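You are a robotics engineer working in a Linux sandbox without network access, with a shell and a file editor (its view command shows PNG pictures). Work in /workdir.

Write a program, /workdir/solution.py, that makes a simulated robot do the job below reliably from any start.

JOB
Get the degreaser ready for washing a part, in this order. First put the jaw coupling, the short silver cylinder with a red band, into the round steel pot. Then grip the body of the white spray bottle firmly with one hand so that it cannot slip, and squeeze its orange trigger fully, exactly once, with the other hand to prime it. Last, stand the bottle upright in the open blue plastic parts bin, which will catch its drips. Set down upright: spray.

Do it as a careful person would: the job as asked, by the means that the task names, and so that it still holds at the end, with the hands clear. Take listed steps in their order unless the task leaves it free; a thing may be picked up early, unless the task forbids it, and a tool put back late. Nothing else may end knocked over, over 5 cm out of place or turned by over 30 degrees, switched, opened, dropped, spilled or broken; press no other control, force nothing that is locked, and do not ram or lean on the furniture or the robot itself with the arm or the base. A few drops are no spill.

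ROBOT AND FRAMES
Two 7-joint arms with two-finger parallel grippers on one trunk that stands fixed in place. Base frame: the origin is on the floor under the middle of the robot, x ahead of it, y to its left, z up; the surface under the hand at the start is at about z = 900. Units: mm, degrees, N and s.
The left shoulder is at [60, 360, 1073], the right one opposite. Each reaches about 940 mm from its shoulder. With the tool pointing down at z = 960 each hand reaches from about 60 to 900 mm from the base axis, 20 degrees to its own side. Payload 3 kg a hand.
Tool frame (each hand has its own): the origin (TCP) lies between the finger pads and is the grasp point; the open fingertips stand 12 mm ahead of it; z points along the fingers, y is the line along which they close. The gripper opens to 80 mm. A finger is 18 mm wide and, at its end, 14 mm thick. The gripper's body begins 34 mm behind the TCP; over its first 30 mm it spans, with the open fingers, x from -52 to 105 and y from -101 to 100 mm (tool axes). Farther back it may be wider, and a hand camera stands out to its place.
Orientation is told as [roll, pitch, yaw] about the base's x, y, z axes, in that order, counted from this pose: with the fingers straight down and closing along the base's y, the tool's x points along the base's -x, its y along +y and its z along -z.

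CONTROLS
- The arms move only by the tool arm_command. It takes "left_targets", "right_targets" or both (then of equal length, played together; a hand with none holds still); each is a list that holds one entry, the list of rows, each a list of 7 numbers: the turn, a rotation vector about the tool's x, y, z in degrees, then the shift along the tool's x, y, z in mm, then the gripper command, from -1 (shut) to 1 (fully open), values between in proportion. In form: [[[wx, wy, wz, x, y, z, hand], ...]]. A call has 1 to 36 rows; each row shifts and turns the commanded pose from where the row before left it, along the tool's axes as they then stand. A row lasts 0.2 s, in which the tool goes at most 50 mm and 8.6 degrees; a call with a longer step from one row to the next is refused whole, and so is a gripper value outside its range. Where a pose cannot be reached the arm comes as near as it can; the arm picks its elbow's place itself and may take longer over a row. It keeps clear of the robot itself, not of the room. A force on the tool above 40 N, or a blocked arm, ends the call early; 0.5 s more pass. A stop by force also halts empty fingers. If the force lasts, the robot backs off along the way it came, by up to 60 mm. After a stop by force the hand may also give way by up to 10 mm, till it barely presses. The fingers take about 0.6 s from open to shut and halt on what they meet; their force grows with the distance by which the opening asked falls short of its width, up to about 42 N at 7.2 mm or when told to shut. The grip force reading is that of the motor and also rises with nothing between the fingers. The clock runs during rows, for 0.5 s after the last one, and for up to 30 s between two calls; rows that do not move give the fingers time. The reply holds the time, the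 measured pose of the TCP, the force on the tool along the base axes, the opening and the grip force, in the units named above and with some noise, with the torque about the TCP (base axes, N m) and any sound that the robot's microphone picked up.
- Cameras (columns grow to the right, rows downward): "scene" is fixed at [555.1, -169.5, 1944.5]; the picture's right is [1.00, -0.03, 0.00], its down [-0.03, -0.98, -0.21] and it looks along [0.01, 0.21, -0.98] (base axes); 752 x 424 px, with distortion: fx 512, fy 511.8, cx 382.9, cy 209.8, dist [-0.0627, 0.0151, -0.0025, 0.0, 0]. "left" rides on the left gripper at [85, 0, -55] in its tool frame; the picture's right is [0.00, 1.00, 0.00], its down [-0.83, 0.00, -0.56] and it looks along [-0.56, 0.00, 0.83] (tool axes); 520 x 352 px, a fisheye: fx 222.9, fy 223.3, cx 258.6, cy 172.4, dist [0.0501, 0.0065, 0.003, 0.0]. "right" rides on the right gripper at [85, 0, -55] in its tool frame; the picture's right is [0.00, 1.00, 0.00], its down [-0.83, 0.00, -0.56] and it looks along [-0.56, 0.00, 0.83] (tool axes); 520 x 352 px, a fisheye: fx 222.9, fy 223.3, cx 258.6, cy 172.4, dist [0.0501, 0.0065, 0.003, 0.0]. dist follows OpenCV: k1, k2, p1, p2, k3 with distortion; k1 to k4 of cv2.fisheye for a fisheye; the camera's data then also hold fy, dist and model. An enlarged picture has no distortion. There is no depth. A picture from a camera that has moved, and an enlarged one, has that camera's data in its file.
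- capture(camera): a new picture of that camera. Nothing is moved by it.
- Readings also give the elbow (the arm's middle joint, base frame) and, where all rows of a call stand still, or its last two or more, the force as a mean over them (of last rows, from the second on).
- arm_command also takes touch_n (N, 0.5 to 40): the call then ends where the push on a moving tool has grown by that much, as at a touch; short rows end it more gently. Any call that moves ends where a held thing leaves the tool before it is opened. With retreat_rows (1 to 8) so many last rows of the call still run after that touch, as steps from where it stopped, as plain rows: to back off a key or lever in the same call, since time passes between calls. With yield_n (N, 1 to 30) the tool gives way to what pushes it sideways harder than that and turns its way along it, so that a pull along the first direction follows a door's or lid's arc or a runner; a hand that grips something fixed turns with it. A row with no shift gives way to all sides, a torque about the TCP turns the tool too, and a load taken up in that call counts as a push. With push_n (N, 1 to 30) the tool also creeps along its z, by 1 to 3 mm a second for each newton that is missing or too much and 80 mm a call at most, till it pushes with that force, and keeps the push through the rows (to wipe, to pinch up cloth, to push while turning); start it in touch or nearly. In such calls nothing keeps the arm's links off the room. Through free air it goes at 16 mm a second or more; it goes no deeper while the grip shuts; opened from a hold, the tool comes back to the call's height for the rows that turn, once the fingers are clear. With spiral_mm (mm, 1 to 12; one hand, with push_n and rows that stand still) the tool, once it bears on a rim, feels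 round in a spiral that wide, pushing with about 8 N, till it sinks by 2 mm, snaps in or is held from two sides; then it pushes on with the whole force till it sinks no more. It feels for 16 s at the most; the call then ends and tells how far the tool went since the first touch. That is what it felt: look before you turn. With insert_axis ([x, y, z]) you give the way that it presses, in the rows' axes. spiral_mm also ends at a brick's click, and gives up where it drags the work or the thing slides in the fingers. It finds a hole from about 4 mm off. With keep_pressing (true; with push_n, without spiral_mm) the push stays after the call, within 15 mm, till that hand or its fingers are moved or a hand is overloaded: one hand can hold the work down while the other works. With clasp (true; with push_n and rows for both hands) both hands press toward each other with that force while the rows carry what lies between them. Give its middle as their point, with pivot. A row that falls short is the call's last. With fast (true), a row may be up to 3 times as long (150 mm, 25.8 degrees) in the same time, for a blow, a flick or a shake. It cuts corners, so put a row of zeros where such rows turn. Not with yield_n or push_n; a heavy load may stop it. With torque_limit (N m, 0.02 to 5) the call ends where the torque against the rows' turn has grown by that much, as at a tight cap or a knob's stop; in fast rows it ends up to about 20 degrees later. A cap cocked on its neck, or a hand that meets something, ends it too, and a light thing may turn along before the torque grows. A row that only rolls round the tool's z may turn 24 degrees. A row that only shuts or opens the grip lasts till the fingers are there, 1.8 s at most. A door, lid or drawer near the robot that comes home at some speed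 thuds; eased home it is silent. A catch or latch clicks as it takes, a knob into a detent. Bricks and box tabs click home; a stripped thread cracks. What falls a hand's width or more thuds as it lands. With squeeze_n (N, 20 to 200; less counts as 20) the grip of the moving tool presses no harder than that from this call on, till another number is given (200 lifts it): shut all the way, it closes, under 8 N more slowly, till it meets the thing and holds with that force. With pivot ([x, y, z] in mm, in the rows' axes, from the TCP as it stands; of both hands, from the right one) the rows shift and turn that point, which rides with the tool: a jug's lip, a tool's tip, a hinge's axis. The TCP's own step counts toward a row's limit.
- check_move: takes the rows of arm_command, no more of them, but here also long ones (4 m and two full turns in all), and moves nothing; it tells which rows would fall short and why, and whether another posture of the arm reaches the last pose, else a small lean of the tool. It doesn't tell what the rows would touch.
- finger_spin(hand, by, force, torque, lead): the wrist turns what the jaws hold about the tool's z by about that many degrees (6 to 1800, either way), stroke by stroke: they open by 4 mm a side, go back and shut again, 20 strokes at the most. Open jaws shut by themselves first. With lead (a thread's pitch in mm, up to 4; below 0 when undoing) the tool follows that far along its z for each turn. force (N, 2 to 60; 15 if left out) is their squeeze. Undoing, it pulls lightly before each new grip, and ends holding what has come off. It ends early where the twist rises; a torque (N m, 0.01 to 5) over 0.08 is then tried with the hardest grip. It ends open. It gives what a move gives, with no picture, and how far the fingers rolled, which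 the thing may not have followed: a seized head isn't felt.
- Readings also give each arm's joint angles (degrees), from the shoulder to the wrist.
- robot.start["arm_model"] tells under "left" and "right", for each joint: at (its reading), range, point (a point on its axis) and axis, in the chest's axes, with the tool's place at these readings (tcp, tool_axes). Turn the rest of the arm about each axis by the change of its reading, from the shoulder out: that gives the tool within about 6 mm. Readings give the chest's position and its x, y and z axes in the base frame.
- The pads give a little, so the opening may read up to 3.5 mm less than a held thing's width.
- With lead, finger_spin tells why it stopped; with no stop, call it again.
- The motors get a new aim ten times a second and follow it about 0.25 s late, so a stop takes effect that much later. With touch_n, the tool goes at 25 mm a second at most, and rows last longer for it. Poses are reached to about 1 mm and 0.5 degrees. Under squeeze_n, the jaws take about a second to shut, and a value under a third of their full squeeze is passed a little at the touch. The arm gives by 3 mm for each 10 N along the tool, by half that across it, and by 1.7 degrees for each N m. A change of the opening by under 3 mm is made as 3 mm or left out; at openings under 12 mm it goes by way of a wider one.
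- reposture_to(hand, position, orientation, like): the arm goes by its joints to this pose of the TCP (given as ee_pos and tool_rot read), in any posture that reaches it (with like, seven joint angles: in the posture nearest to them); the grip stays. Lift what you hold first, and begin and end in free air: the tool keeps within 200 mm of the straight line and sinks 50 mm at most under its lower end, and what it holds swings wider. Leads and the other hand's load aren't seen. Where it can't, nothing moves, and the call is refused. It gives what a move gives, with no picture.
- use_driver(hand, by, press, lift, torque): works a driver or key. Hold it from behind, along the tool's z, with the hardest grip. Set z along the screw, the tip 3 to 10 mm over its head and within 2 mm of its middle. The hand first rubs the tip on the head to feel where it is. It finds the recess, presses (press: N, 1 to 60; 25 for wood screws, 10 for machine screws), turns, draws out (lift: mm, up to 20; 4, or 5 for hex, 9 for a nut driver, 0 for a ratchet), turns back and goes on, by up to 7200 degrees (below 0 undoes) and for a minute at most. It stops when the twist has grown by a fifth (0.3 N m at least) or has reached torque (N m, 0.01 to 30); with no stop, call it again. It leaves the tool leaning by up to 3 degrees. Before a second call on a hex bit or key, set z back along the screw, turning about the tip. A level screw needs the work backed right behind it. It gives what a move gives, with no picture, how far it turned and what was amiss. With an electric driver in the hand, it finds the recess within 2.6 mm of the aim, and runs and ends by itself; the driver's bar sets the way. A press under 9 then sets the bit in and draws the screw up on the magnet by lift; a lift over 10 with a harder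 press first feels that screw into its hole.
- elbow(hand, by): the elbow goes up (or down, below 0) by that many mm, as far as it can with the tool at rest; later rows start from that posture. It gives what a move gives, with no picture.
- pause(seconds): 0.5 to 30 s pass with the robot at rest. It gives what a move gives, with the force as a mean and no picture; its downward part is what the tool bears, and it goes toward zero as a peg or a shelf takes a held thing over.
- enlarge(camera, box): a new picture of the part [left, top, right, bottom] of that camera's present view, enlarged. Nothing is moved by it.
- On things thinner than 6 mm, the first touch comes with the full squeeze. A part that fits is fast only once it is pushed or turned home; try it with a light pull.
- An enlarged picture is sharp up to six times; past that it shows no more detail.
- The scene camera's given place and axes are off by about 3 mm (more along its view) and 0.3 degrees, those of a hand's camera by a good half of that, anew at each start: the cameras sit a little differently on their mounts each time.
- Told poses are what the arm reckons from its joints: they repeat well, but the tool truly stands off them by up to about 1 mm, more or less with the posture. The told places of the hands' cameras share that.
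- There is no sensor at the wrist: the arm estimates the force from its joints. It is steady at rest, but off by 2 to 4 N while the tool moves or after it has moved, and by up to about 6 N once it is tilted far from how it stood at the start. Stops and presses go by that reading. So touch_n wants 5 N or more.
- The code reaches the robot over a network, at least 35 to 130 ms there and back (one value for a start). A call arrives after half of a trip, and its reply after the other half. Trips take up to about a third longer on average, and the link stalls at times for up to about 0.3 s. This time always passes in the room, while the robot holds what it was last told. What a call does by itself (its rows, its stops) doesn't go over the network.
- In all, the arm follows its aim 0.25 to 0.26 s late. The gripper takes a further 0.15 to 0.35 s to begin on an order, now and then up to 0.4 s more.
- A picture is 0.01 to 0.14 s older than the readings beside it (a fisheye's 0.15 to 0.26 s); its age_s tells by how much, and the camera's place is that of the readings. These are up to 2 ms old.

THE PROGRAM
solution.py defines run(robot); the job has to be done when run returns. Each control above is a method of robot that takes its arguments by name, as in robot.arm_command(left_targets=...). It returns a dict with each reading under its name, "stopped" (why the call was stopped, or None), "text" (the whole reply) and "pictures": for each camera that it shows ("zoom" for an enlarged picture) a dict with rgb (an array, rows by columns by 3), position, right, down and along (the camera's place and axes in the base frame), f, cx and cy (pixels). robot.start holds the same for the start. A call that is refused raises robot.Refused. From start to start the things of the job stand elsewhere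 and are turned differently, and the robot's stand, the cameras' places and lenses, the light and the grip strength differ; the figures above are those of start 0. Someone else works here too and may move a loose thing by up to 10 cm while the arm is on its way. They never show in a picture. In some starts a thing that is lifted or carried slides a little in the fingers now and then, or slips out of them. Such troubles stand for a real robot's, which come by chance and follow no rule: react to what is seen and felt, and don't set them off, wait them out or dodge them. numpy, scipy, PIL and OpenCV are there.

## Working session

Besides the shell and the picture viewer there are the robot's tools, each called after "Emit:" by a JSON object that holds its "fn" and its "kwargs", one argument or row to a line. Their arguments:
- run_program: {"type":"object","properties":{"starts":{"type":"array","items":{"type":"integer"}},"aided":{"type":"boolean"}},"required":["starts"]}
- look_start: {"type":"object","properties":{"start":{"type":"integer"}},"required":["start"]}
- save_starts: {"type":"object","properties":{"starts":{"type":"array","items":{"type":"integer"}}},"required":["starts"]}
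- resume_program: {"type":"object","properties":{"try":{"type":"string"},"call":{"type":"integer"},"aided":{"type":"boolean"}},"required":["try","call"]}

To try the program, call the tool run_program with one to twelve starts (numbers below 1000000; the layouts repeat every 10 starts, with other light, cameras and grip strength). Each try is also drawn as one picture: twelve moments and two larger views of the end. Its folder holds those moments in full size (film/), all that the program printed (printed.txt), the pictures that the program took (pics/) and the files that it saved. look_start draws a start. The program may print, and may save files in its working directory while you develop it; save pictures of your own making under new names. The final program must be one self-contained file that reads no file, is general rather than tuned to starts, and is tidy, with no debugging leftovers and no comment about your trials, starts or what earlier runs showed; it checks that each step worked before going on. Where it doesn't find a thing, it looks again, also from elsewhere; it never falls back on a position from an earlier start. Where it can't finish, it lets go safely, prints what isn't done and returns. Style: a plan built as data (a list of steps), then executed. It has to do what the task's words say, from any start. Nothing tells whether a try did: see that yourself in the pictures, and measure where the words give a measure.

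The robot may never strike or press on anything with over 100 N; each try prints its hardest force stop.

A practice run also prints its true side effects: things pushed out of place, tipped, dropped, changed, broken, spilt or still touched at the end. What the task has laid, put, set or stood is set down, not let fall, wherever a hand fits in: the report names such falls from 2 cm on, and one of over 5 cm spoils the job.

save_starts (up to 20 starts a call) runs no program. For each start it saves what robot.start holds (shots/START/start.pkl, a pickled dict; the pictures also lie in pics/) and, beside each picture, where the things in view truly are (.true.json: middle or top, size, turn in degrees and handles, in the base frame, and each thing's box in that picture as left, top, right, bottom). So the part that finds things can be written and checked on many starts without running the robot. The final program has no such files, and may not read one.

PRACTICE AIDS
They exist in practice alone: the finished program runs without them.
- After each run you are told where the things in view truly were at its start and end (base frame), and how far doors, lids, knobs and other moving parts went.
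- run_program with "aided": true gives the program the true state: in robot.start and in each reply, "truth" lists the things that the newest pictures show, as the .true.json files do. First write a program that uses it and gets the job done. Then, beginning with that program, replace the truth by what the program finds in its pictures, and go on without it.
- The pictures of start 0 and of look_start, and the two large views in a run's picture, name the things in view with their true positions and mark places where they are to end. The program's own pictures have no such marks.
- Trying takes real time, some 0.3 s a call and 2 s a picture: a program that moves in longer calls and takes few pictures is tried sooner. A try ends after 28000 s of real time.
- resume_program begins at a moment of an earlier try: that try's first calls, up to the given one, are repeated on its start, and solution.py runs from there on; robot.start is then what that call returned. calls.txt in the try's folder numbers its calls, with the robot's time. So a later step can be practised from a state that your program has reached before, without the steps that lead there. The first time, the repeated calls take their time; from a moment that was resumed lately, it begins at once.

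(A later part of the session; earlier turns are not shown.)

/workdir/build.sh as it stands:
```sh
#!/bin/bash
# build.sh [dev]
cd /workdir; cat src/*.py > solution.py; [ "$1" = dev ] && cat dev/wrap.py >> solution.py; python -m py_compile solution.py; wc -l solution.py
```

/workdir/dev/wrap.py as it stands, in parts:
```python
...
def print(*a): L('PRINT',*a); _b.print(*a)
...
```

Emit:
{"fn": "resume_program", "kwargs": {
  "try": "030_start124",
  "call": 38
}}

```text
start 124: the program ran to its end; ended at 73 s after 6 calls; force stops 0; side effects: none; picture: runs/033_start124/film.png
truly, at the start (base frame, mm): jaw coupling middle [713.0, -268.0, 928.0], turned -34.0 degrees; oil pot middle [631.0, -39.0, 940.0], turned -26.0 degrees; degreaser spray middle [792.0, -142.0, 1035.0], turned -75.0 degrees; degreaser spray trigger middle [783.0, -106.0, 1125.0], turned to -0.0 degrees (shut 0.0, open 20.0); blue parts bin top [849.0, 167.0, 904.0], turned 77.0 degrees; belt pulley middle [600.0, -399.0, 915.0], turned -93.0 degrees; housing blank middle [350.0, 100.0, 915.0], turned -86.0 degrees; sponge middle [370.0, -220.0, 916.0]; housing blank middle [350.0, 220.0, 915.0], turned -93.0 degrees; bow shackle middle [470.0, -506.0, 910.0], turned -86.0 degrees; blue parts bin middle [849.0, 167.0, 945.0], turned 77.0 degrees; housing blank middle [350.0, -20.0, 915.0], turned -79.0 degrees; hand file middle [750.0, -500.0, 911.0], turned -93.0 degrees; bow shackle middle [350.0, -506.0, 910.0], turned -93.0 degrees
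truly, at the end (base frame, mm): jaw coupling middle [629.0, -40.0, 934.0], turned 30.0 degrees; oil pot middle [631.0, -39.0, 940.0], turned -26.0 degrees; degreaser spray middle [792.0, -142.0, 1035.0], turned -75.0 degrees; degreaser spray trigger middle [783.0, -106.0, 1125.0], turned to -0.0 degrees (shut 0.0, open 20.0); blue parts bin top [849.0, 167.0, 904.0], turned 77.0 degrees; housing blank middle [350.0, -20.0, 915.0], turned -79.0 degrees; blue parts bin middle [849.0, 167.0, 945.0], turned 77.0 degrees; housing blank middle [350.0, 100.0, 915.0], turned -86.0 degrees; sponge middle [370.0, -220.0, 916.0]; shop rag middle [970.0, 6.0, 901.0], its own corners [[839.0, 66.0, 901.0], [839.0, 63.0, 903.0], [1099.0, 62.0, 903.0], [1100.0, 64.0, 901.0]], 52% lying open; belt pulley middle [600.0, -399.0, 915.0], turned -93.0 degrees; housing blank middle [350.0, 220.0, 915.0], turned -93.0 degrees; hand file middle [750.0, -500.0, 911.0], turned -93.0 degrees
truly, parts that move: degreaser spray trigger turns from 0 (shut) to 20 (open) degrees: -0 at the start, -0 to -0 on the way, -0 at the end
start None 68.2 [630.6, -39.8, 971.6] [-2.1, 1.4, 3.2] [0.01, -0.01, 0.22] 37.8 36.7
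pause None 69.3 [630.6, -39.9, 971.6] [-2.2, 1.3, 3.1] [0.01, -0.04, 0.22] 37.8 35.6
open None 71.9 [630.6, -40.0, 971.6] [-2.3, -0.2, 0.8] [0.07, -0.15, 0.23] 41.8 0.1
pause None 72.9 [630.6, -40.0, 971.6] [-2.1, -0.1, 0.7] [0.05, -0.14, 0.23] 41.8 0.1
```

```bash
cd /workdir && ./build.sh && cmp solution.py solution_final_v2.py && echo restored; ls runs/033_start124/pics
```

```text
1525 solution.py
restored
052_right.json
052_right.png
053_zoom.json
053_zoom.png
056_zoom.json
056_zoom.png
```

```bash
cd /workdir && ./build.sh dev
```

```text
1605 solution.py
```

Emit:
{"fn": "run_program", "kwargs": {
  "starts": [124],
  "aided": true
}}

```text
start 124: the program ran to its end; ended at 332 s after 189 calls; force stops 0; side effects: none; picture: runs/034_start124/film.png
truly, at the start (base frame, mm): jaw coupling middle [713.0, -268.0, 928.0], turned -34.0 degrees; oil pot middle [631.0, -39.0, 940.0], turned -26.0 degrees; degreaser spray middle [792.0, -142.0, 1035.0], turned -75.0 degrees; degreaser spray trigger middle [783.0, -106.0, 1125.0], turned to -0.0 degrees (shut 0.0, open 20.0); blue parts bin top [849.0, 167.0, 904.0], turned 77.0 degrees; belt pulley middle [600.0, -399.0, 915.0], turned -93.0 degrees; housing blank middle [350.0, 100.0, 915.0], turned -86.0 degrees; sponge middle [370.0, -220.0, 916.0]; housing blank middle [350.0, 220.0, 915.0], turned -93.0 degrees; bow shackle middle [470.0, -506.0, 910.0], turned -86.0 degrees; blue parts bin middle [849.0, 167.0, 945.0], turned 77.0 degrees; housing blank middle [350.0, -20.0, 915.0], turned -79.0 degrees; hand file middle [750.0, -500.0, 911.0], turned -93.0 degrees; bow shackle middle [350.0, -506.0, 910.0], turned -93.0 degrees
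truly, at the end (base frame, mm): jaw coupling middle [629.0, -42.0, 934.0], turned 31.0 degrees; oil pot middle [631.0, -40.0, 940.0], turned -26.0 degrees; degreaser spray middle [849.0, 167.0, 1039.0], turned 9.0 degrees; degreaser spray trigger middle [813.0, 162.0, 1129.0], turned to -0.0 degrees (shut 0.0, open 20.0); bow shackle middle [350.0, -506.0, 910.0], turned -93.0 degrees; bow shackle middle [470.0, -506.0, 910.0], turned -86.0 degrees; housing blank middle [350.0, 220.0, 915.0], turned -93.0 degrees; sponge middle [370.0, -220.0, 916.0]
truly, parts that move: degreaser spray trigger turns from 0 (shut) to 20 (open) degrees: -0 at the start, -0 to 20 on the way, -0 at the end
Done: put the jaw coupling into the pot
Done: hold the bottle and squeeze its trigger once
Done: stand the bottle in the bin
```

```bash
cd /workdir && ./build.sh && cmp solution.py solution_final_v2.py && echo restored; d=$(ls -d runs/*start124 | tail -1); echo $d; grep -v -E "survey|cpu|move " $d/log.txt | cut -c1-200
```

```text
1525 solution.py
restored
runs/034_start124
[ 13    11] CARRY coupling right coupling turn 0 tilt 90 over 150 [715.0, -266.0, 900.0, 15.0] -> [633.0, -38.0, 906.0, 30.0] pot
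[ 17    26] track right coupling True [712.0, -269.0, 900.0, 0.0] err [-0.5, -1.0, 0.0, 0.0] tilt 0 tcp z 1064.5
[ 20    29] track right coupling True [714.0, -268.0, 900.0, 0.0] err [0.6, -0.4, 0.0, 0.0] tilt 0 tcp z 999.6
[ 21    34] feel right left 0.7 z 953.3 w 79.9 [-2.6, -0.6, 0.2]
[ 23    34] track right coupling True [717.0, -267.0, 900.0, 0.0] err [3.7, 1.2, 0.0, 0.0] tilt 0 tcp z 953.4
[ 24    37]   inhand [-0.0, 0.0, -25.0, 0.0] z 953.3 w 53.3
[ 24    37] shut right 53.3 35.8
[ 28    48] shut right 37.8 35.3
[ 32    56] track right pot True [630.0, -41.0, 900.0, 0.0] err [-0.6, -1.9, 0.0, 0.0] tilt 0 tcp z 1064.1
[ 35    59] track right pot True [630.0, -40.0, 900.0, 0.0] err [-1.0, -1.3, 0.0, 0.0] tilt 0 tcp z 1053.8
[ 37    66] feel right left 1.4 z 968.8 w 37.8 [-1.1, -1.2, -4.7]
[ 41    72] track right coupling True [630.0, -43.0, 906.0, 0.0] err [0.8, -1.1, 0.0, 0.0] tilt 0 tcp z 1078.4
[ 43    74] track right pot True [631.0, -41.0, 900.0, 0.0] err [0.1, -1.2, 0.0, 0.0] tilt 0 tcp z 1078.4
[ 53    82] PRINT Done: put the jaw coupling into the pot
[ 53    82] CARRY bottle right neck turn 153 tilt 180 over 150 [797.0, -143.0, 900.0, 105.0] -> [480.0, -105.0, 900.0, 120.0] None
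[ 58   121] track right bottle True [792.0, -140.0, 900.0, 106.0] err [-0.6, 5.3, 0.0, 0.8] tilt 0 tcp z 1096.7
[ 61   124] track right bottle True [792.0, -141.0, 900.0, 106.0] err [-0.3, 3.6, 0.0, 0.8] tilt 0 tcp z 1097.0
[ 64   126] track right bottle True [792.0, -142.0, 900.0, 105.0] err [-0.3, 2.6, 0.0, 0.3] tilt 0 tcp z 1097.1
[ 67   129] track right bottle True [792.0, -144.0, 900.0, 105.0] err [-0.8, 1.4, 0.0, 0.1] tilt 0 tcp z 1096.5
[ 68   131] feel right left 1.6 z 1097.8 w 64.1 [-1.0, -2.9, -1.8]
[ 70   132] track right bottle True [792.0, -143.0, 900.0, 105.0] err [-1.5, 1.1, 0.0, 0.1] tilt 0 tcp z 1097.9
[ 71   135]   inhand [15.0, -0.0, -64.0, 1.0] z 1098.7 w 16.2
[ 71   135] shut right 16.2 36.1
[ 77   148] feel right left 9.2 z 1098.2 w 15.8 [-0.2, 1.5, -0.8]
[ 81   154] track right bottle True [479.0, -100.0, 900.0, 125.0] err [-1.7, 2.2, 0.0, -1.0] tilt 0 tcp z 1097.9
[ 90   163] PRIME right body turn 0 tilt 30 over 0 | left trigger turn -90 tilt 15 over 150
[ 95   179] track right bottle True [480.0, -101.0, 900.0, 126.0] err [-0.8, 1.8, 0.0, 0.4] tilt 0 tcp z 1054.5
[ 98   182] track right bottle True [480.0, -101.0, 900.0, 128.0] err [-0.3, 1.6, 0.0, 1.6] tilt 0 tcp z 1036.9
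[101   185] track right bottle True [479.0, -100.0, 900.0, 130.0] err [-2.1, 2.2, 0.0, 4.5] tilt 0 tcp z 1022.7
[104   188] track right bottle True [480.0, -102.0, 900.0, 129.0] err [-0.6, 0.1, 0.0, 3.0] tilt 0 tcp z 1009.1
[105   190] feel right left 0.8 z 999.0 w 79.9 [-0.7, -0.1, 0.3]
[107   191] track right bottle True [480.0, -101.0, 900.0, 125.0] err [-0.6, 1.3, 0.0, -0.8] tilt 0 tcp z 999.0
[108   194] shut right 54.4 35.4
[112   203] track left bottle True [482.0, -100.0, 900.0, 129.0] err [0.3, 1.4, 0.0, 2.5] tilt 0 tcp z 1135.0
[115   206] track left bottle True [482.0, -100.0, 900.0, 128.0] err [0.3, 1.1, 0.0, 2.4] tilt 0 tcp z 1124.9
[118   208] track left bottle True [481.0, -100.0, 900.0, 127.0] err [-0.3, 1.2, 0.0, 1.3] tilt 0 tcp z 1118.9
[121   211] track left bottle True [481.0, -101.0, 900.0, 126.0] err [-0.6, 0.9, 0.0, 0.4] tilt 0 tcp z 1111.2
[122   213] feel left left 0.4 z 1105.9 w 79.9 [0.4, -2.6, 0.9]
[124   214] track left bottle True [480.0, -101.0, 900.0, 126.0] err [-1.3, 0.8, 0.0, -0.2] tilt 0 tcp z 1105.9
[127   219] heard: click
[127   219] shut left 51.1 35.7
[146   248] PRINT Done: hold the bottle and squeeze its trigger once
[146   248] CARRY bottle left neck turn 268 tilt 180 over 150 [482.0, -101.0, 900.0, 126.0] -> [851.0, 168.0, 904.0, 190.0] bin
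[151   264] track left bottle True [481.0, -101.0, 900.0, 126.0] err [0.3, 0.6, 0.0, -1.1] tilt 0 tcp z 1083.4
[154   267] track left bottle True [481.0, -100.0, 900.0, 128.0] err [0.4, 1.2, 0.0, 0.6] tilt 0 tcp z 1082.8
[157   270] track left bottle True [481.0, -100.0, 900.0, 127.0] err [0.3, 1.2, 0.0, -0.0] tilt 0 tcp z 1083.3
[160   273] track left bottle True [480.0, -100.0, 900.0, 127.0] err [-0.5, 1.2, 0.0, 0.1] tilt 0 tcp z 1082.6
[161   276] feel left left 0.8 z 1082.8 w 63.7 [0.6, -1.3, -2.8]
[163   277] track left bottle True [481.0, -100.0, 900.0, 127.0] err [0.4, 1.6, 0.0, 0.4] tilt 0 tcp z 1082.8
[165   285]   inhand [18.0, 2.0, -54.0, 1.0] z 1089.2 w 14.8
[165   285] shut left 14.8 36.0
[172   297] changes False [('bin', 'err [1.8, 1.2, 0.0, -1.1] tilt 0')]
[174   309] feel left left 8.1 z 1092.9 w 14.8 [3.0, -2.4, 7.1]
[176   312] feel left left 6.3 z 1080.9 w 64.4 [0.4, -2.0, 0.1]
[179   316] track left bottle True [852.0, 169.0, 904.0, -168.0] err [0.0, 1.7, 0.0, 2.9] tilt 0 tcp z 1081.1
[189   326] PRINT Done: stand the bottle in the bin
```

```bash
cd /workdir && cat > solution.py <<'E'
def run(robot):
    print(robot.start["text"][:900])
E
```

```text
(no output)
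```

Emit:
{"fn": "resume_program", "kwargs": {
  "try": "030_start124",
  "call": 128
}}

```text
start 124: the program ran to its end; ended at 228 s after 0 calls; force stops 0; side effects: degreaser is still touched; picture: runs/035_start124/film.png
truly, at the start (base frame, mm): jaw coupling middle [713.0, -268.0, 928.0], turned -34.0 degrees; oil pot middle [631.0, -39.0, 940.0], turned -26.0 degrees; degreaser spray middle [792.0, -142.0, 1035.0], turned -75.0 degrees; degreaser spray trigger middle [783.0, -106.0, 1125.0], turned to -0.0 degrees (shut 0.0, open 20.0); blue parts bin top [849.0, 167.0, 904.0], turned 77.0 degrees; belt pulley middle [600.0, -399.0, 915.0], turned -93.0 degrees; housing blank middle [350.0, 100.0, 915.0], turned -86.0 degrees; sponge middle [370.0, -220.0, 916.0]; housing blank middle [350.0, 220.0, 915.0], turned -93.0 degrees; bow shackle middle [470.0, -506.0, 910.0], turned -86.0 degrees; blue parts bin middle [849.0, 167.0, 945.0], turned 77.0 degrees; housing blank middle [350.0, -20.0, 915.0], turned -79.0 degrees; hand file middle [750.0, -500.0, 911.0], turned -93.0 degrees; bow shackle middle [350.0, -506.0, 910.0], turned -93.0 degrees
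truly, at the end (base frame, mm): jaw coupling middle [629.0, -40.0, 934.0], turned 30.0 degrees; oil pot middle [631.0, -39.0, 940.0], turned -26.0 degrees; degreaser spray middle [478.0, -99.0, 1035.0], turned -52.0 degrees; degreaser spray trigger middle [456.0, -70.0, 1126.0], turned to -0.0 degrees (shut 0.0, open 20.0); blue parts bin top [849.0, 167.0, 904.0], turned 77.0 degrees; sponge middle [370.0, -220.0, 916.0]; housing blank middle [350.0, -20.0, 915.0], turned -79.0 degrees; housing blank middle [350.0, 100.0, 915.0], turned -86.0 degrees; housing blank middle [350.0, 220.0, 915.0], turned -93.0 degrees; bow shackle middle [470.0, -506.0, 910.0], turned -86.0 degrees; bow shackle middle [350.0, -506.0, 910.0], turned -93.0 degrees; hand file middle [750.0, -500.0, 911.0], turned -93.0 degrees
truly, parts that move: degreaser spray trigger turns from 0 (shut) to 20 (open) degrees: -0 at the start, -0 to 20 on the way, -0 at the end
time_s: 228.1
left_ee_pos: [470.6, -94.2, 1105.5]
left_tool_rot: [-1.0, -74.8, 37.3]
left_force: [2.3, -1.4, 0.3]
left_mean force: [2.1, -2.12, 0.45]
left_wrist_torque: [0.18, 0.2, 0.39]
left_grip_width: 79.6
left_grasp_force: 0.0
left_joint angles: [-50.5, -64.4, 93.5, 108.3, -12.2, 59.0, 93.9]
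left_elbow: [-59.1, 86.0, 1205.0]
right_ee_pos: [496.4, -123.7, 999.9]
right_tool_rot: [-0.1, -59.9, 126.9]
right_force: [-3.2, 0.1, -0.8]
right_mean force: [-3.23, 0.25, -0.69]
right_wrist_torque: [0.08, 0.11, 0.06]
right_grip_width: 54.4
right_grasp_force: 36.1
right_joint angles: [120.5, -40.3, -102.9, 124.1, 19.1, 67.2, -116.3]
right_elbow: [240.0, -508.0, 1302.1]
left joints allow a turn about the tool's z of: [330.0, -50.0]
chest position: [-0.2, 0.0, 1073.0]
chest axes: [[1.0, 0.0, 0.0001], [0.0, 1.0, -0.0001], [-0.0001, 0.0001, 1.0]]
```

```bash
cd /workdir && ./build.sh && cmp solution.py solution_final_v2.py && echo restored; ls runs/030_start124/pics | grep png | tr '\n' ' '; ls -a runs/030_start124; cat runs/030_start124/printed.txt | cut -c1-300
```

```text
1525 solution.py
restored
000_left.png 000_right.png 000_scene.png 010_scene.png 011_left.png 012_right.png 013_zoom.png 015_zoom.png 016_zoom.png 021_right.png 025_right.png 029_right.png 043_right.png 046_right.png 054_right.png 056_right.png 064_scene.png 065_left.png 066_right.png 067_zoom.png 068_zoom.png 076_right.png 080_right.png 083_right.png 086_right.png 090_right.png 104_right.png 108_scene.png 109_left.png 110_right.png 111_zoom.png 112_zoom.png 113_zoom.png 119_right.png 122_right.png 125_right.png 129_right.png 132_right.png 138_left.png 141_left.png 144_left.png 148_left.png 151_left.png 170_scene.png 171_left.png 172_right.png 173_zoom.png 174_zoom.png 175_zoom.png 181_left.png 184_left.png 187_left.png 190_left.png 193_left.png 203_scene.png 204_left.png 205_right.png 213_left.png 219_scene.png 220_left.png 221_right.png 222_zoom.png 223_zoom.png 224_zoom.png .
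..
calls.txt
film
film.png
pics
printed.txt
solution.py
Done: put the jaw coupling into the pot
Done: hold the bottle and squeeze its trigger once
Done: stand the bottle in the bin
```

```bash
cd /workdir && cat > solution.py <<'E'
def run(robot):
    r = robot.start
    print(r["stopped"], r["time_s"], [(k, r[k]) for k in r if k.endswith(("ee_pos", "_force", "width"))])
E
```

```text
(no output)
```

Emit:
{"fn": "resume_program", "kwargs": {
  "try": "030_start124",
  "call": 174
}}

```text
start 124: the program ran to its end; ended at 313 s after 0 calls; force stops 1, the hardest at 40 N; side effects: degreaser is still touched; picture: runs/036_start124/film.png
truly, at the start (base frame, mm): jaw coupling middle [713.0, -268.0, 928.0], turned -34.0 degrees; oil pot middle [631.0, -39.0, 940.0], turned -26.0 degrees; degreaser spray middle [792.0, -142.0, 1035.0], turned -75.0 degrees; degreaser spray trigger middle [783.0, -106.0, 1125.0], turned to -0.0 degrees (shut 0.0, open 20.0); blue parts bin top [849.0, 167.0, 904.0], turned 77.0 degrees; belt pulley middle [600.0, -399.0, 915.0], turned -93.0 degrees; housing blank middle [350.0, 100.0, 915.0], turned -86.0 degrees; sponge middle [370.0, -220.0, 916.0]; housing blank middle [350.0, 220.0, 915.0], turned -93.0 degrees; bow shackle middle [470.0, -506.0, 910.0], turned -86.0 degrees; blue parts bin middle [849.0, 167.0, 945.0], turned 77.0 degrees; housing blank middle [350.0, -20.0, 915.0], turned -79.0 degrees; hand file middle [750.0, -500.0, 911.0], turned -93.0 degrees; bow shackle middle [350.0, -506.0, 910.0], turned -93.0 degrees
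truly, at the end (base frame, mm): jaw coupling middle [629.0, -40.0, 934.0], turned 30.0 degrees; oil pot middle [631.0, -39.0, 940.0], turned -26.0 degrees; degreaser spray middle [845.0, 171.0, 1053.0], turned 10.0 degrees; degreaser spray trigger middle [809.0, 167.0, 1143.0], turned to -0.0 degrees (shut 0.0, open 20.0); blue parts bin middle [849.0, 167.0, 945.0], turned 77.0 degrees; shop rag middle [970.0, 6.0, 901.0], its own corners [[839.0, 66.0, 901.0], [839.0, 63.0, 903.0], [1099.0, 62.0, 903.0], [1100.0, 64.0, 901.0]], 52% lying open; bow shackle middle [350.0, -506.0, 910.0], turned -93.0 degrees; bow shackle middle [470.0, -506.0, 910.0], turned -86.0 degrees; sponge middle [370.0, -220.0, 916.0]
truly, parts that move: degreaser spray trigger turns from 0 (shut) to 20 (open) degrees: -0 at the start, -0 to -0 on the way, -0 at the end
None 312.7 [('left_ee_pos', [849.7, 153.9, 1108.5]), ('left_force', [-0.4, -1.3, -8.6]), ('left_grip_width', 13.7), ('left_grasp_force', 36.2), ('right_ee_pos', [300.1, -430.1, 1289.8]), ('right_force', [-0.4, -0.7, -0.4]), ('right_grip_width', 79.9), ('right_grasp_force', 0.1)]
```

Emit:
{"fn": "resume_program", "kwargs": {
  "try": "030_start124",
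  "call": 77
}}

```text
start 124: the program ran to its end; ended at 155 s after 0 calls; force stops 0; side effects: degreaser is still touched; picture: runs/037_start124/film.png
truly, at the start (base frame, mm): jaw coupling middle [713.0, -268.0, 928.0], turned -34.0 degrees; oil pot middle [631.0, -39.0, 940.0], turned -26.0 degrees; degreaser spray middle [792.0, -142.0, 1035.0], turned -75.0 degrees; degreaser spray trigger middle [783.0, -106.0, 1125.0], turned to -0.0 degrees (shut 0.0, open 20.0); blue parts bin top [849.0, 167.0, 904.0], turned 77.0 degrees; belt pulley middle [600.0, -399.0, 915.0], turned -93.0 degrees; housing blank middle [350.0, 100.0, 915.0], turned -86.0 degrees; sponge middle [370.0, -220.0, 916.0]; housing blank middle [350.0, 220.0, 915.0], turned -93.0 degrees; bow shackle middle [470.0, -506.0, 910.0], turned -86.0 degrees; blue parts bin middle [849.0, 167.0, 945.0], turned 77.0 degrees; housing blank middle [350.0, -20.0, 915.0], turned -79.0 degrees; hand file middle [750.0, -500.0, 911.0], turned -93.0 degrees; bow shackle middle [350.0, -506.0, 910.0], turned -93.0 degrees
truly, at the end (base frame, mm): jaw coupling middle [629.0, -40.0, 934.0], turned 30.0 degrees; oil pot middle [631.0, -39.0, 940.0], turned -26.0 degrees; degreaser spray middle [480.0, -103.0, 1035.0], turned -57.0 degrees; degreaser spray trigger middle [459.0, -73.0, 1126.0], turned to -0.0 degrees (shut 0.0, open 20.0); blue parts bin top [849.0, 167.0, 904.0], turned 77.0 degrees; housing blank middle [350.0, -20.0, 915.0], turned -79.0 degrees; sponge middle [370.0, -220.0, 916.0]; housing blank middle [350.0, 100.0, 915.0], turned -86.0 degrees; housing blank middle [350.0, 220.0, 915.0], turned -93.0 degrees; belt pulley middle [600.0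, -399.0, 915.0], turned -93.0 degrees
truly, parts that move: degreaser spray trigger turns from 0 (shut) to 20 (open) degrees: -0 at the start, -0 to -0 on the way, -0 at the end
stopped in row 15 (right hand): the force on the tool changed by as much as was asked; the commanded pose now lies on the row's line, as far along as the tool got 155.1 [('left_ee_pos', [299.9, 429.9, 1290.1]), ('left_force', [-1.1, -3.8, -1.7]), ('left_grip_width', 79.9), ('left_grasp_force', 0.1), ('right_ee_pos', [479.4, -87.8, 1097.8]), ('right_force', [-1.1, 0.7, -0.7]), ('right_grip_width', 16.2), ('right_grasp_force', 36.7)]
```

```bash
cd /workdir && ./build.sh && cmp solution.py solution_final_v2.py && echo restored
```

```text
1525 solution.py
restored
```

```bash
cd /workdir && cat > solution.py <<'E'
def run(robot):
    r = robot.start
    print(r["stopped"], r["time_s"], [(k, r[k]) for k in r if k.startswith("left") and k.endswith(("ee_pos", "_force", "width"))])
E
```

```text
(no output)
```

Emit:
{"fn": "resume_program", "kwargs": {
  "try": "030_start124",
  "call": 165
}}

```text
start 124: the program ran to its end; ended at 286 s after 0 calls; force stops 1, the hardest at 40 N; side effects: degreaser is still touched; picture: runs/038_start124/film.png
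truly, at the start (base frame, mm): jaw coupling middle [713.0, -268.0, 928.0], turned -34.0 degrees; oil pot middle [631.0, -39.0, 940.0], turned -26.0 degrees; degreaser spray middle [792.0, -142.0, 1035.0], turned -75.0 degrees; degreaser spray trigger middle [783.0, -106.0, 1125.0], turned to -0.0 degrees (shut 0.0, open 20.0); blue parts bin top [849.0, 167.0, 904.0], turned 77.0 degrees; belt pulley middle [600.0, -399.0, 915.0], turned -93.0 degrees; housing blank middle [350.0, 100.0, 915.0], turned -86.0 degrees; sponge middle [370.0, -220.0, 916.0]; housing blank middle [350.0, 220.0, 915.0], turned -93.0 degrees; bow shackle middle [470.0, -506.0, 910.0], turned -86.0 degrees; blue parts bin middle [849.0, 167.0, 945.0], turned 77.0 degrees; housing blank middle [350.0, -20.0, 915.0], turned -79.0 degrees; hand file middle [750.0, -500.0, 911.0], turned -93.0 degrees; bow shackle middle [350.0, -506.0, 910.0], turned -93.0 degrees
truly, at the end (base frame, mm): jaw coupling middle [629.0, -40.0, 934.0], turned 30.0 degrees; oil pot middle [631.0, -39.0, 940.0], turned -26.0 degrees; degreaser spray middle [481.0, -98.0, 1035.0], turned -51.0 degrees; degreaser spray trigger middle [458.0, -69.0, 1125.0], turned to -0.0 degrees (shut 0.0, open 20.0); blue parts bin top [849.0, 167.0, 904.0], turned 77.0 degrees; sponge middle [370.0, -220.0, 916.0]; housing blank middle [350.0, -20.0, 915.0], turned -79.0 degrees; housing blank middle [350.0, 100.0, 915.0], turned -86.0 degrees; belt pulley middle [600.0, -399.0, 915.0], turned -93.0 degrees; bow shackle middle [350.0, -506.0, 910.0], turned -93.0 degrees; housing blank middle [350.0, 220.0, 915.0], turned -93.0 degrees; bow shackle middle [470.0, -506.0, 910.0], turned -86.0 degrees
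truly, parts that move: degreaser spray trigger turns from 0 (shut) to 20 (open) degrees: -0 at the start, -0 to -0 on the way, -0 at the end
stopped in row 1 (left hand): the force on the tool passed its limit at 40 N (the readings are from after the stop); the commanded pose is now the measured one 285.7 [('left_ee_pos', [466.9, -110.5, 1089.2]), ('left_force', [0.6, -2.3, -5.5]), ('left_grip_width', 14.4), ('left_grasp_force', 36.0)]
```

```bash
cd /workdir && ./build.sh && cmp solution.py solution_final_v2.py && echo restored
```

```text
1525 solution.py
restored
```

Emit:
{"fn": "run_program", "kwargs": {
  "starts": [125,126,127,128,129,130,131,132,133,134,135,137]
}}

```text
start 125: the program ran to its end; ended at 328 s after 188 calls; force stops 0; side effects: none; picture: runs/039_start125/film.png
truly, at the start (base frame, mm): jaw coupling middle [633.0, -123.0, 928.0], turned -78.0 degrees; oil pot middle [642.0, 31.0, 940.0], turned 53.0 degrees; degreaser spray middle [758.0, -119.0, 1035.0], turned -178.0 degrees; degreaser spray trigger middle [795.0, -118.0, 1125.0], turned to -0.0 degrees (shut 0.0, open 20.0); blue parts bin top [812.0, 240.0, 904.0], turned -160.0 degrees; belt pulley middle [650.0, -406.0, 915.0], turned -93.0 degrees; housing blank middle [400.0, 220.0, 915.0], turned -93.0 degrees; housing blank middle [400.0, 100.0, 915.0], turned -86.0 degrees; bow shackle middle [520.0, -506.0, 910.0], turned -86.0 degrees; sponge middle [420.0, -220.0, 916.0]; housing blank middle [400.0, -20.0, 915.0], turned -79.0 degrees; hand file middle [800.0, -500.0, 911.0], turned -93.0 degrees; bow shackle middle [400.0, -506.0, 910.0], turned -93.0 degrees; blue parts bin middle [812.0, 240.0, 945.0], turned -160.0 degrees
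truly, at the end (base frame, mm): jaw coupling middle [643.0, 32.0, 934.0], turned -45.0 degrees; oil pot middle [642.0, 31.0, 940.0], turned 52.0 degrees; degreaser spray middle [816.0, 230.0, 1039.0], turned 134.0 degrees; degreaser spray trigger middle [842.0, 204.0, 1129.0], turned to -0.0 degrees (shut 0.0, open 20.0); bow shackle middle [400.0, -506.0, 910.0], turned -93.0 degrees; housing blank middle [400.0, 220.0, 915.0], turned -93.0 degrees; bow shackle middle [520.0, -506.0, 910.0], turned -86.0 degrees; sponge middle [420.0, -220.0, 916.0]
truly, parts that move: degreaser spray trigger turns from 0 (shut) to 20 (open) degrees: -0 at the start, -0 to 20 on the way, -0 at the end; main bench screw drawer slides from 0 (shut) to 400 (open) mm: 0 at the start, 0 to 0 on the way, 0 at the end
Done: put the jaw coupling into the pot
Done: hold the bottle and squeeze its trigger once
Done: stand the bottle in the bin

start 126: the program ran to its end; ended at 375 s after 217 calls; force stops 0; side effects: none; picture: runs/039_start126/film.png
truly, at the start (base frame, mm): jaw coupling middle [773.0, -247.0, 928.0], turned -154.0 degrees; oil pot middle [523.0, -22.0, 940.0], turned 19.0 degrees; degreaser spray middle [721.0, 122.0, 1035.0], turned -177.0 degrees; degreaser spray trigger middle [758.0, 124.0, 1125.0], turned to -0.0 degrees (shut 0.0, open 20.0); blue parts bin top [502.0, 312.0, 904.0], turned -168.0 degrees; blue parts bin middle [502.0, 312.0, 945.0], turned -168.0 degrees; sponge middle [370.0, -220.0, 916.0]; housing blank middle [350.0, -20.0, 915.0], turned -79.0 degrees; belt pulley middle [600.0, -261.0, 915.0], turned -93.0 degrees; housing blank middle [350.0, 100.0, 915.0], turned -86.0 degrees; housing blank middle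 [350.0, 220.0, 915.0], turned -93.0 degrees
truly, at the end (base frame, mm): jaw coupling middle [524.0, -25.0, 934.0], turned -150.0 degrees; oil pot middle [523.0, -22.0, 940.0], turned 19.0 degrees; degreaser spray middle [530.0, 225.0, 1039.0], turned -162.0 degrees; degreaser spray trigger middle [565.0, 236.0, 1129.0], turned to -0.0 degrees (shut 0.0, open 20.0); blue parts bin top [524.0, 281.0, 904.0], turned -169.0 degrees; bow shackle middle [350.0, -506.0, 910.0], turned -93.0 degrees; bow shackle middle [470.0, -506.0, 910.0], turned -86.0 degrees; housing blank middle [350.0, 220.0, 915.0], turned -93.0 degrees; sponge middle [370.0, -220.0, 916.0]
truly, parts that move: degreaser spray trigger turns from 0 (shut) to 20 (open) degrees: -0 at the start, -0 to 20 on the way, -0 at the end
Setback: the right hand was stopped in row 13 (right hand): the held thing left the tool; the commanded pose is now the measured one
Done: put the jaw coupling into the pot
Done: hold the bottle and squeeze its trigger once
Done: stand the bottle in the bin

start 127: the program ran to its end; ended at 345 s after 191 calls; force stops 0; side effects: none; picture: runs/039_start127/film.png
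truly, at the start (base frame, mm): jaw coupling middle [749.0, -318.0, 928.0], turned -164.0 degrees; oil pot middle [695.0, -194.0, 940.0], turned -6.0 degrees; degreaser spray middle [574.0, -213.0, 1035.0], turned 121.0 degrees; degreaser spray trigger middle [593.0, -245.0, 1125.0], turned to -0.0 degrees (shut 0.0, open 20.0); blue parts bin top [718.0, 249.0, 904.0], turned 144.0 degrees; housing blank middle [400.0, 100.0, 915.0], turned -86.0 degrees; housing blank middle [400.0, -20.0, 915.0], turned -79.0 degrees; housing blank middle [400.0, 220.0, 915.0], turned -93.0 degrees; bow shackle middle [520.0, -506.0, 910.0], turned -86.0 degrees; belt pulley middle [650.0, -472.0, 915.0], turned -93.0 degrees; blue parts bin middle [718.0, 249.0, 945.0], turned 144.0 degrees; bow shackle middle [400.0, -506.0, 910.0], turned -93.0 degrees; sponge middle [420.0, -220.0, 916.0]; hand file middle [800.0, -500.0, 911.0], turned -93.0 degrees
truly, at the end (base frame, mm): jaw coupling middle [693.0, -191.0, 934.0], turned 162.0 degrees; oil pot middle [696.0, -193.0, 940.0], turned -6.0 degrees; degreaser spray middle [723.0, 245.0, 1039.0], turned 71.0 degrees; degreaser spray trigger middle [711.0, 211.0, 1129.0], turned to -0.0 degrees (shut 0.0, open 20.0); bow shackle middle [400.0, -506.0, 910.0], turned -93.0 degrees; housing blank middle [400.0, 220.0, 915.0], turned -93.0 degrees; bow shackle middle [520.0, -506.0, 910.0], turned -86.0 degrees; sponge middle [420.0, -220.0, 916.0]
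truly, parts that move: degreaser spray trigger turns from 0 (shut) to 20 (open) degrees: -0 at the start, -0 to 20 on the way, -0 at the end; main bench screw drawer slides from 0 (shut) to 400 (open) mm: 0 at the start, 0 to 0 on the way, 0 at the end; main bench gauge drawer slides from 0 (shut) to 400 (open) mm: 0 at the start, 0 to 0 on the way, 0 at the end
Done: put the jaw coupling into the pot
Done: hold the bottle and squeeze its trigger once
Done: stand the bottle in the bin

start 128: the program ran to its end; ended at 318 s after 181 calls; force stops 0; side effects: none; picture: runs/039_start128/film.png
truly, at the start (base frame, mm): jaw coupling middle [649.0, 133.0, 928.0], turned -96.0 degrees; oil pot middle [611.0, 271.0, 940.0], turned -123.0 degrees; degreaser spray middle [756.0, 94.0, 1035.0], turned -146.0 degrees; degreaser spray trigger middle [787.0, 115.0, 1125.0], turned to -0.0 degrees (shut 0.0, open 20.0); blue parts bin top [874.0, 326.0, 904.0], turned -112.0 degrees; housing blank middle [450.0, 270.0, 915.0], turned -93.0 degrees; housing blank middle [450.0, 150.0, 915.0], turned -86.0 degrees; housing blank middle [450.0, 30.0, 915.0], turned -79.0 degrees; sponge middle [470.0, -170.0, 916.0]; belt pulley middle [700.0, -166.0, 915.0], turned -93.0 degrees
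truly, at the end (base frame, mm): jaw coupling middle [615.0, 266.0, 934.0], turned -45.0 degrees; oil pot middle [610.0, 271.0, 940.0], turned -123.0 degrees; degreaser spray middle [879.0, 323.0, 1039.0], turned 164.0 degrees; degreaser spray trigger middle [914.0, 313.0, 1129.0], turned to -0.0 degrees (shut 0.0, open 20.0); bow shackle middle [450.0, -456.0, 910.0], turned -93.0 degrees; housing blank middle [450.0, 270.0, 915.0], turned -93.0 degrees
truly, parts that move: degreaser spray trigger turns from 0 (shut) to 20 (open) degrees: -0 at the start, -0 to 20 on the way, -0 at the end; main bench screw drawer slides from 0 (shut) to 400 (open) mm: 0 at the start, 0 to 0 on the way, 0 at the end
Done: put the jaw coupling into the pot
Done: hold the bottle and squeeze its trigger once
Done: stand the bottle in the bin

start 129: the program ran to its end; ended at 329 s after 192 calls; force stops 0; side effects: none; picture: runs/039_start129/film.png
truly, at the start (base frame, mm): jaw coupling middle [770.0, -253.0, 928.0], turned -48.0 degrees; oil pot middle [469.0, 163.0, 940.0], turned 77.0 degrees; degreaser spray middle [706.0, -118.0, 1035.0], turned -170.0 degrees; degreaser spray trigger middle [743.0, -111.0, 1125.0], turned to -0.0 degrees (shut 0.0, open 20.0); blue parts bin top [675.0, 209.0, 904.0], turned -15.0 degrees; blue parts bin middle [675.0, 209.0, 945.0], turned -15.0 degrees; housing blank middle [350.0, 170.0, 915.0], turned -93.0 degrees; sponge middle [370.0, -270.0, 916.0]; belt pulley middle [600.0, -253.0, 915.0], turned -93.0 degrees; housing blank middle [350.0, 50.0, 915.0], turned -86.0 degrees; housing blank middle [350.0, -70.0, 915.0], turned -79.0 degrees
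truly, at the end (base frame, mm): jaw coupling middle [474.0, 158.0, 934.0], turned 30.0 degrees; oil pot middle [470.0, 163.0, 940.0], turned 78.0 degrees; degreaser spray middle [676.0, 215.0, 1039.0], turned -142.0 degrees; degreaser spray trigger middle [705.0, 237.0, 1129.0], turned to -0.0 degrees (shut 0.0, open 20.0); blue parts bin top [675.0, 209.0, 904.0], turned -15.0 degrees; bow shackle middle [350.0, -556.0, 910.0], turned -93.0 degrees; sponge middle [370.0, -270.0, 916.0]; bow shackle middle [470.0, -556.0, 910.0], turned -86.0 degrees
truly, parts that move: degreaser spray trigger turns from 0 (shut) to 20 (open) degrees: -0 at the start, -0 to 20 on the way, -0 at the end
Done: put the jaw coupling into the pot
Done: hold the bottle and squeeze its trigger once
Done: stand the bottle in the bin

start 130: the program ran to its end; ended at 393 s after 243 calls; force stops 0; side effects: none; picture: runs/039_start130/film.png
truly, at the start (base frame, mm): jaw coupling middle [775.0, -229.0, 928.0], turned 113.0 degrees; oil pot middle [574.0, 49.0, 940.0], turned -29.0 degrees; degreaser spray middle [752.0, 116.0, 1035.0], turned 1.0 degrees; degreaser spray trigger middle [715.0, 115.0, 1125.0], turned to -0.0 degrees (shut 0.0, open 20.0); blue parts bin top [635.0, 256.0, 904.0], turned -98.0 degrees; blue parts bin middle [635.0, 256.0, 945.0], turned -98.0 degrees; housing blank middle [400.0, 220.0, 915.0], turned -93.0 degrees; sponge middle [420.0, -220.0, 916.0]; belt pulley middle [591.0, -320.0, 915.0], turned -93.0 degrees; housing blank middle [400.0, 100.0, 915.0], turned -86.0 degrees; housing blank middle [400.0, -20.0, 915.0], turned -79.0 degrees
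truly, at the end (base frame, mm): jaw coupling middle [573.0, 45.0, 934.0], turned 136.0 degrees; oil pot middle [575.0, 48.0, 940.0], turned -28.0 degrees; degreaser spray middle [634.0, 255.0, 1039.0], turned -11.0 degrees; degreaser spray trigger middle [598.0, 262.0, 1129.0], turned to -0.0 degrees (shut 0.0, open 20.0); bow shackle middle [400.0, -506.0, 910.0], turned -93.0 degrees; housing blank middle [400.0, 220.0, 915.0], turned -93.0 degrees; bow shackle middle [520.0, -506.0, 910.0], turned -86.0 degrees; sponge middle [420.0, -220.0, 916.0]
truly, parts that move: degreaser spray trigger turns from 0 (shut) to 20 (open) degrees: -0 at the start, -0 to 20 on the way, -0 at the end; main bench screw drawer slides from 0 (shut) to 400 (open) mm: 0 at the start, 0 to 0 on the way, 0 at the end
Setback: the coupling is no longer where it was
Setback: the right hand was stopped in row 6 (right hand): the held thing left the tool; the commanded pose is now the measured one
Done: put the jaw coupling into the pot
Done: hold the bottle and squeeze its trigger once
Done: stand the bottle in the bin

start 131: the program ran to its end; ended at 383 s after 214 calls; force stops 0; side effects: none; picture: runs/039_start131/film.png
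truly, at the start (base frame, mm): jaw coupling middle [690.0, -462.0, 928.0], turned 85.0 degrees; oil pot middle [616.0, -112.0, 940.0], turned -19.0 degrees; degreaser spray middle [796.0, -220.0, 1035.0], turned 179.0 degrees; degreaser spray trigger middle [833.0, -221.0, 1125.0], turned to -0.0 degrees (shut 0.0, open 20.0); blue parts bin top [626.0, 244.0, 904.0], turned 126.0 degrees; belt pulley middle [600.0, -456.0, 915.0], turned -93.0 degrees; bow shackle middle [470.0, -556.0, 910.0], turned -86.0 degrees; blue parts bin middle [626.0, 244.0, 945.0], turned 126.0 degrees; hand file middle [750.0, -550.0, 911.0], turned -93.0 degrees; sponge middle [370.0, -270.0, 916.0]; housing blank middle [350.0, 170.0, 915.0], turned -93.0 degrees; housing blank middle [350.0, 50.0, 915.0], turned -86.0 degrees; bow shackle middle [350.0, -556.0, 910.0], turned -93.0 degrees; housing blank middle [350.0, -70.0, 915.0], turned -79.0 degrees
truly, at the end (base frame, mm): jaw coupling middle [614.0, -112.0, 934.0], turned 76.0 degrees; oil pot middle [615.0, -112.0, 940.0], turned -18.0 degrees; degreaser spray middle [628.0, 250.0, 1039.0], turned -137.0 degrees; degreaser spray trigger middle [655.0, 276.0, 1129.0], turned to -0.0 degrees (shut 0.0, open 20.0); bow shackle middle [350.0, -556.0, 910.0], turned -93.0 degrees; sponge middle [370.0, -270.0, 916.0]; bow shackle middle [470.0, -556.0, 910.0], turned -86.0 degrees
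truly, parts that move: degreaser spray trigger turns from 0 (shut) to 20 (open) degrees: -0 at the start, -0 to 20 on the way, -0 at the end
Setback: the coupling is no longer where it was
Done: put the jaw coupling into the pot
Done: hold the bottle and squeeze its trigger once
Done: stand the bottle in the bin

start 132: the program ran to its end; ended at 252 s after 152 calls; force stops 0; side effects: none; picture: runs/039_start132/film.png
truly, at the start (base frame, mm): jaw coupling middle [705.0, -166.0, 928.0], turned -61.0 degrees; oil pot middle [559.0, 322.0, 940.0], turned 90.0 degrees; degreaser spray middle [818.0, -140.0, 1035.0], turned -99.0 degrees; degreaser spray trigger middle [824.0, -103.0, 1125.0], turned to -0.0 degrees (shut 0.0, open 20.0); blue parts bin top [702.0, 117.0, 904.0], turned -20.0 degrees; belt pulley middle [600.0, -321.0, 915.0], turned -93.0 degrees; sponge middle [370.0, -170.0, 916.0]; housing blank middle [350.0, 270.0, 915.0], turned -93.0 degrees; housing blank middle [350.0, 150.0, 915.0], turned -86.0 degrees; bow shackle middle [470.0, -456.0, 910.0], turned -86.0 degrees; hand file middle [750.0, -450.0, 911.0], turned -93.0 degrees; blue parts bin middle [702.0, 117.0, 945.0], turned -20.0 degrees; housing blank middle [350.0, 30.0, 915.0], turned -79.0 degrees
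truly, at the end (base frame, mm): jaw coupling middle [555.0, 319.0, 934.0], turned 0.0 degrees; oil pot middle [557.0, 320.0, 940.0], turned 90.0 degrees; degreaser spray middle [699.0, 120.0, 1039.0], turned -79.0 degrees; degreaser spray trigger middle [692.0, 156.0, 1129.0], turned to -0.0 degrees (shut 0.0, open 20.0); blue parts bin top [702.0, 117.0, 904.0], turned -20.0 degrees; bow shackle middle [350.0, -456.0, 910.0], turned -93.0 degrees; housing blank middle [350.0, 270.0, 915.0], turned -93.0 degrees; bow shackle middle [470.0, -456.0, 910.0], turned -86.0 degrees
truly, parts that move: degreaser spray trigger turns from 0 (shut) to 20 (open) degrees: -0 at the start, -0 to 20 on the way, -0 at the end
Done: put the jaw coupling into the pot
Done: hold the bottle and squeeze its trigger once
Done: stand the bottle in the bin

start 133: the program ran to its end; ended at 411 s after 221 calls; force stops 0; side effects: none; picture: runs/039_start133/film.png
truly, at the start (base frame, mm): jaw coupling middle [756.0, -225.0, 928.0], turned -11.0 degrees; oil pot middle [569.0, 132.0, 940.0], turned -155.0 degrees; degreaser spray middle [799.0, 96.0, 1035.0], turned -8.0 degrees; degreaser spray trigger middle [762.0, 101.0, 1125.0], turned to -0.0 degrees (shut 0.0, open 20.0); blue parts bin top [908.0, 296.0, 904.0], turned 2.0 degrees; belt pulley middle [650.0, -234.0, 915.0], turned -93.0 degrees; housing blank middle [400.0, 220.0, 915.0], turned -93.0 degrees; sponge middle [420.0, -220.0, 916.0]; housing blank middle [400.0, 100.0, 915.0], turned -86.0 degrees; housing blank middle [400.0, -20.0, 915.0], turned -79.0 degrees
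truly, at the end (base frame, mm): jaw coupling middle [569.0, 125.0, 934.0], turned 60.0 degrees; oil pot middle [571.0, 131.0, 940.0], turned -156.0 degrees; degreaser spray middle [906.0, 288.0, 1039.0], turned 112.0 degrees; degreaser spray trigger middle [920.0, 254.0, 1129.0], turned to -0.0 degrees (shut 0.0, open 20.0); bow shackle middle [400.0, -506.0, 910.0], turned -93.0 degrees; housing blank middle [400.0, 220.0, 915.0], turned -93.0 degrees; bow shackle middle [520.0, -506.0, 910.0], turned -86.0 degrees; sponge middle [420.0, -220.0, 916.0]
truly, parts that move: degreaser spray trigger turns from 0 (shut) to 20 (open) degrees: -0 at the start, -0 to 20 on the way, -0 at the end; main bench screw drawer slides from 0 (shut) to 400 (open) mm: 0 at the start, 0 to 0 on the way, 0 at the end
Done: put the jaw coupling into the pot
Done: hold the bottle and squeeze its trigger once
Done: stand the bottle in the bin

start 134: the program ran to its end; ended at 468 s after 282 calls; force stops 0; side effects: none; picture: runs/039_start134/film.png
truly, at the start (base frame, mm): jaw coupling middle [713.0, -268.0, 928.0], turned -34.0 degrees; oil pot middle [631.0, -39.0, 940.0], turned -26.0 degrees; degreaser spray middle [792.0, -142.0, 1035.0], turned -75.0 degrees; degreaser spray trigger middle [783.0, -106.0, 1125.0], turned to -0.0 degrees (shut 0.0, open 20.0); blue parts bin top [849.0, 167.0, 904.0], turned 77.0 degrees; belt pulley middle [600.0, -399.0, 915.0], turned -93.0 degrees; housing blank middle [350.0, 100.0, 915.0], turned -86.0 degrees; housing blank middle [350.0, -20.0, 915.0], turned -79.0 degrees; housing blank middle [350.0, 220.0, 915.0], turned -93.0 degrees; hand file middle [750.0, -500.0, 911.0], turned -93.0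 degrees; bow shackle middle [470.0, -506.0, 910.0], turned -86.0 degrees; sponge middle [370.0, -220.0, 916.0]; bow shackle middle [350.0, -506.0, 910.0], turned -93.0 degrees
truly, at the end (base frame, mm): jaw coupling middle [628.0, -38.0, 934.0], turned 42.0 degrees; oil pot middle [629.0, -39.0, 940.0], turned -28.0 degrees; degreaser spray middle [842.0, 169.0, 1039.0], turned 6.0 degrees; degreaser spray trigger middle [806.0, 165.0, 1129.0], turned to -0.0 degrees (shut 0.0, open 20.0); bow shackle middle [350.0, -506.0, 910.0], turned -93.0 degrees; bow shackle middle [470.0, -506.0, 910.0], turned -86.0 degrees; housing blank middle [350.0, 220.0, 915.0], turned -93.0 degrees; sponge middle [370.0, -220.0, 916.0]
truly, parts that move: degreaser spray trigger turns from 0 (shut) to 20 (open) degrees: -0 at the start, -0 to 20 on the way, -0 at the end
Setback: the coupling is no longer where it was
Setback: the right hand was stopped in row 7 (right hand): the held thing left the tool; the commanded pose is now the measured one
Setback: the right hand was stopped in row 6 (right hand): the held thing left the tool; the commanded pose is now the measured one
Done: put the jaw coupling into the pot
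Done: hold the bottle and squeeze its trigger once
Done: stand the bottle in the bin

start 135: the program ran to its end; ended at 329 s after 187 calls; force stops 1, the hardest at 40 N; side effects: none; picture: runs/039_start135/film.png
truly, at the start (base frame, mm): jaw coupling middle [633.0, -123.0, 928.0], turned -78.0 degrees; oil pot middle [642.0, 31.0, 940.0], turned 53.0 degrees; degreaser spray middle [758.0, -119.0, 1035.0], turned -178.0 degrees; degreaser spray trigger middle [795.0, -118.0, 1125.0], turned to -0.0 degrees (shut 0.0, open 20.0); blue parts bin top [812.0, 240.0, 904.0], turned -160.0 degrees; sponge middle [420.0, -220.0, 916.0]; belt pulley middle [650.0, -406.0, 915.0], turned -93.0 degrees; housing blank middle [400.0, 220.0, 915.0], turned -93.0 degrees; housing blank middle [400.0, 100.0, 915.0], turned -86.0 degrees; housing blank middle [400.0, -20.0, 915.0], turned -79.0 degrees; bow shackle middle [520.0, -506.0, 910.0], turned -86.0 degrees; blue parts bin middle [812.0, 240.0, 945.0], turned -160.0 degrees; bow shackle middle [400.0, -506.0, 910.0], turned -93.0 degrees
truly, at the end (base frame, mm): jaw coupling middle [641.0, 29.0, 934.0], turned -62.0 degrees; oil pot middle [643.0, 31.0, 940.0], turned 54.0 degrees; degreaser spray middle [819.0, 229.0, 1039.0], turned 153.0 degrees; degreaser spray trigger middle [852.0, 213.0, 1129.0], turned to -0.0 degrees (shut 0.0, open 20.0); bow shackle middle [400.0, -506.0, 910.0], turned -93.0 degrees; housing blank middle [400.0, 220.0, 915.0], turned -93.0 degrees; bow shackle middle [520.0, -506.0, 910.0], turned -86.0 degrees; sponge middle [420.0, -220.0, 916.0]
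truly, parts that move: degreaser spray trigger turns from 0 (shut) to 20 (open) degrees: -0 at the start, -0 to 20 on the way, -0 at the end; main bench screw drawer slides from 0 (shut) to 400 (open) mm: 0 at the start, 0 to 0 on the way, 0 at the end
Done: put the jaw coupling into the pot
Done: hold the bottle and squeeze its trigger once
Done: stand the bottle in the bin

start 137: the program ran to its end; ended at 328 s after 189 calls; force stops 0; side effects: none; picture: runs/039_start137/film.png
truly, at the start (base frame, mm): jaw coupling middle [749.0, -318.0, 928.0], turned -164.0 degrees; oil pot middle [695.0, -194.0, 940.0], turned -6.0 degrees; degreaser spray middle [574.0, -213.0, 1035.0], turned 121.0 degrees; degreaser spray trigger middle [593.0, -245.0, 1125.0], turned to -0.0 degrees (shut 0.0, open 20.0); blue parts bin top [718.0, 249.0, 904.0], turned 144.0 degrees; sponge middle [420.0, -220.0, 916.0]; housing blank middle [400.0, 100.0, 915.0], turned -86.0 degrees; blue parts bin middle [718.0, 249.0, 945.0], turned 144.0 degrees; bow shackle middle [400.0, -506.0, 910.0], turned -93.0 degrees; bow shackle middle [520.0, -506.0, 910.0], turned -86.0 degrees; housing blank middle [400.0, 220.0, 915.0], turned -93.0 degrees; housing blank middle [400.0, -20.0, 915.0], turned -79.0 degrees; belt pulley middle [650.0, -472.0, 915.0], turned -93.0 degrees
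truly, at the end (base frame, mm): jaw coupling middle [692.0, -195.0, 934.0], turned 165.0 degrees; oil pot middle [695.0, -194.0, 940.0], turned -6.0 degrees; degreaser spray middle [721.0, 239.0, 1039.0], turned 58.0 degrees; degreaser spray trigger middle [701.0, 208.0, 1129.0], turned to -0.0 degrees (shut 0.0, open 20.0); bow shackle middle [400.0, -506.0, 910.0], turned -93.0 degrees; housing blank middle [400.0, 220.0, 915.0], turned -93.0 degrees; bow shackle middle [520.0, -506.0, 910.0], turned -86.0 degrees; sponge middle [420.0, -220.0, 916.0]
truly, parts that move: degreaser spray trigger turns from 0 (shut) to 20 (open) degrees: -0 at the start, -0 to 20 on the way, -0 at the end; main bench screw drawer slides from 0 (shut) to 400 (open) mm: 0 at the start, 0 to 0 on the way, 0 at the end; main bench gauge drawer slides from 0 (shut) to 400 (open) mm: 0 at the start, 0 to 0 on the way, 0 at the end
Done: put the jaw coupling into the pot
Done: hold the bottle and squeeze its trigger once
Done: stand the bottle in the bin
```

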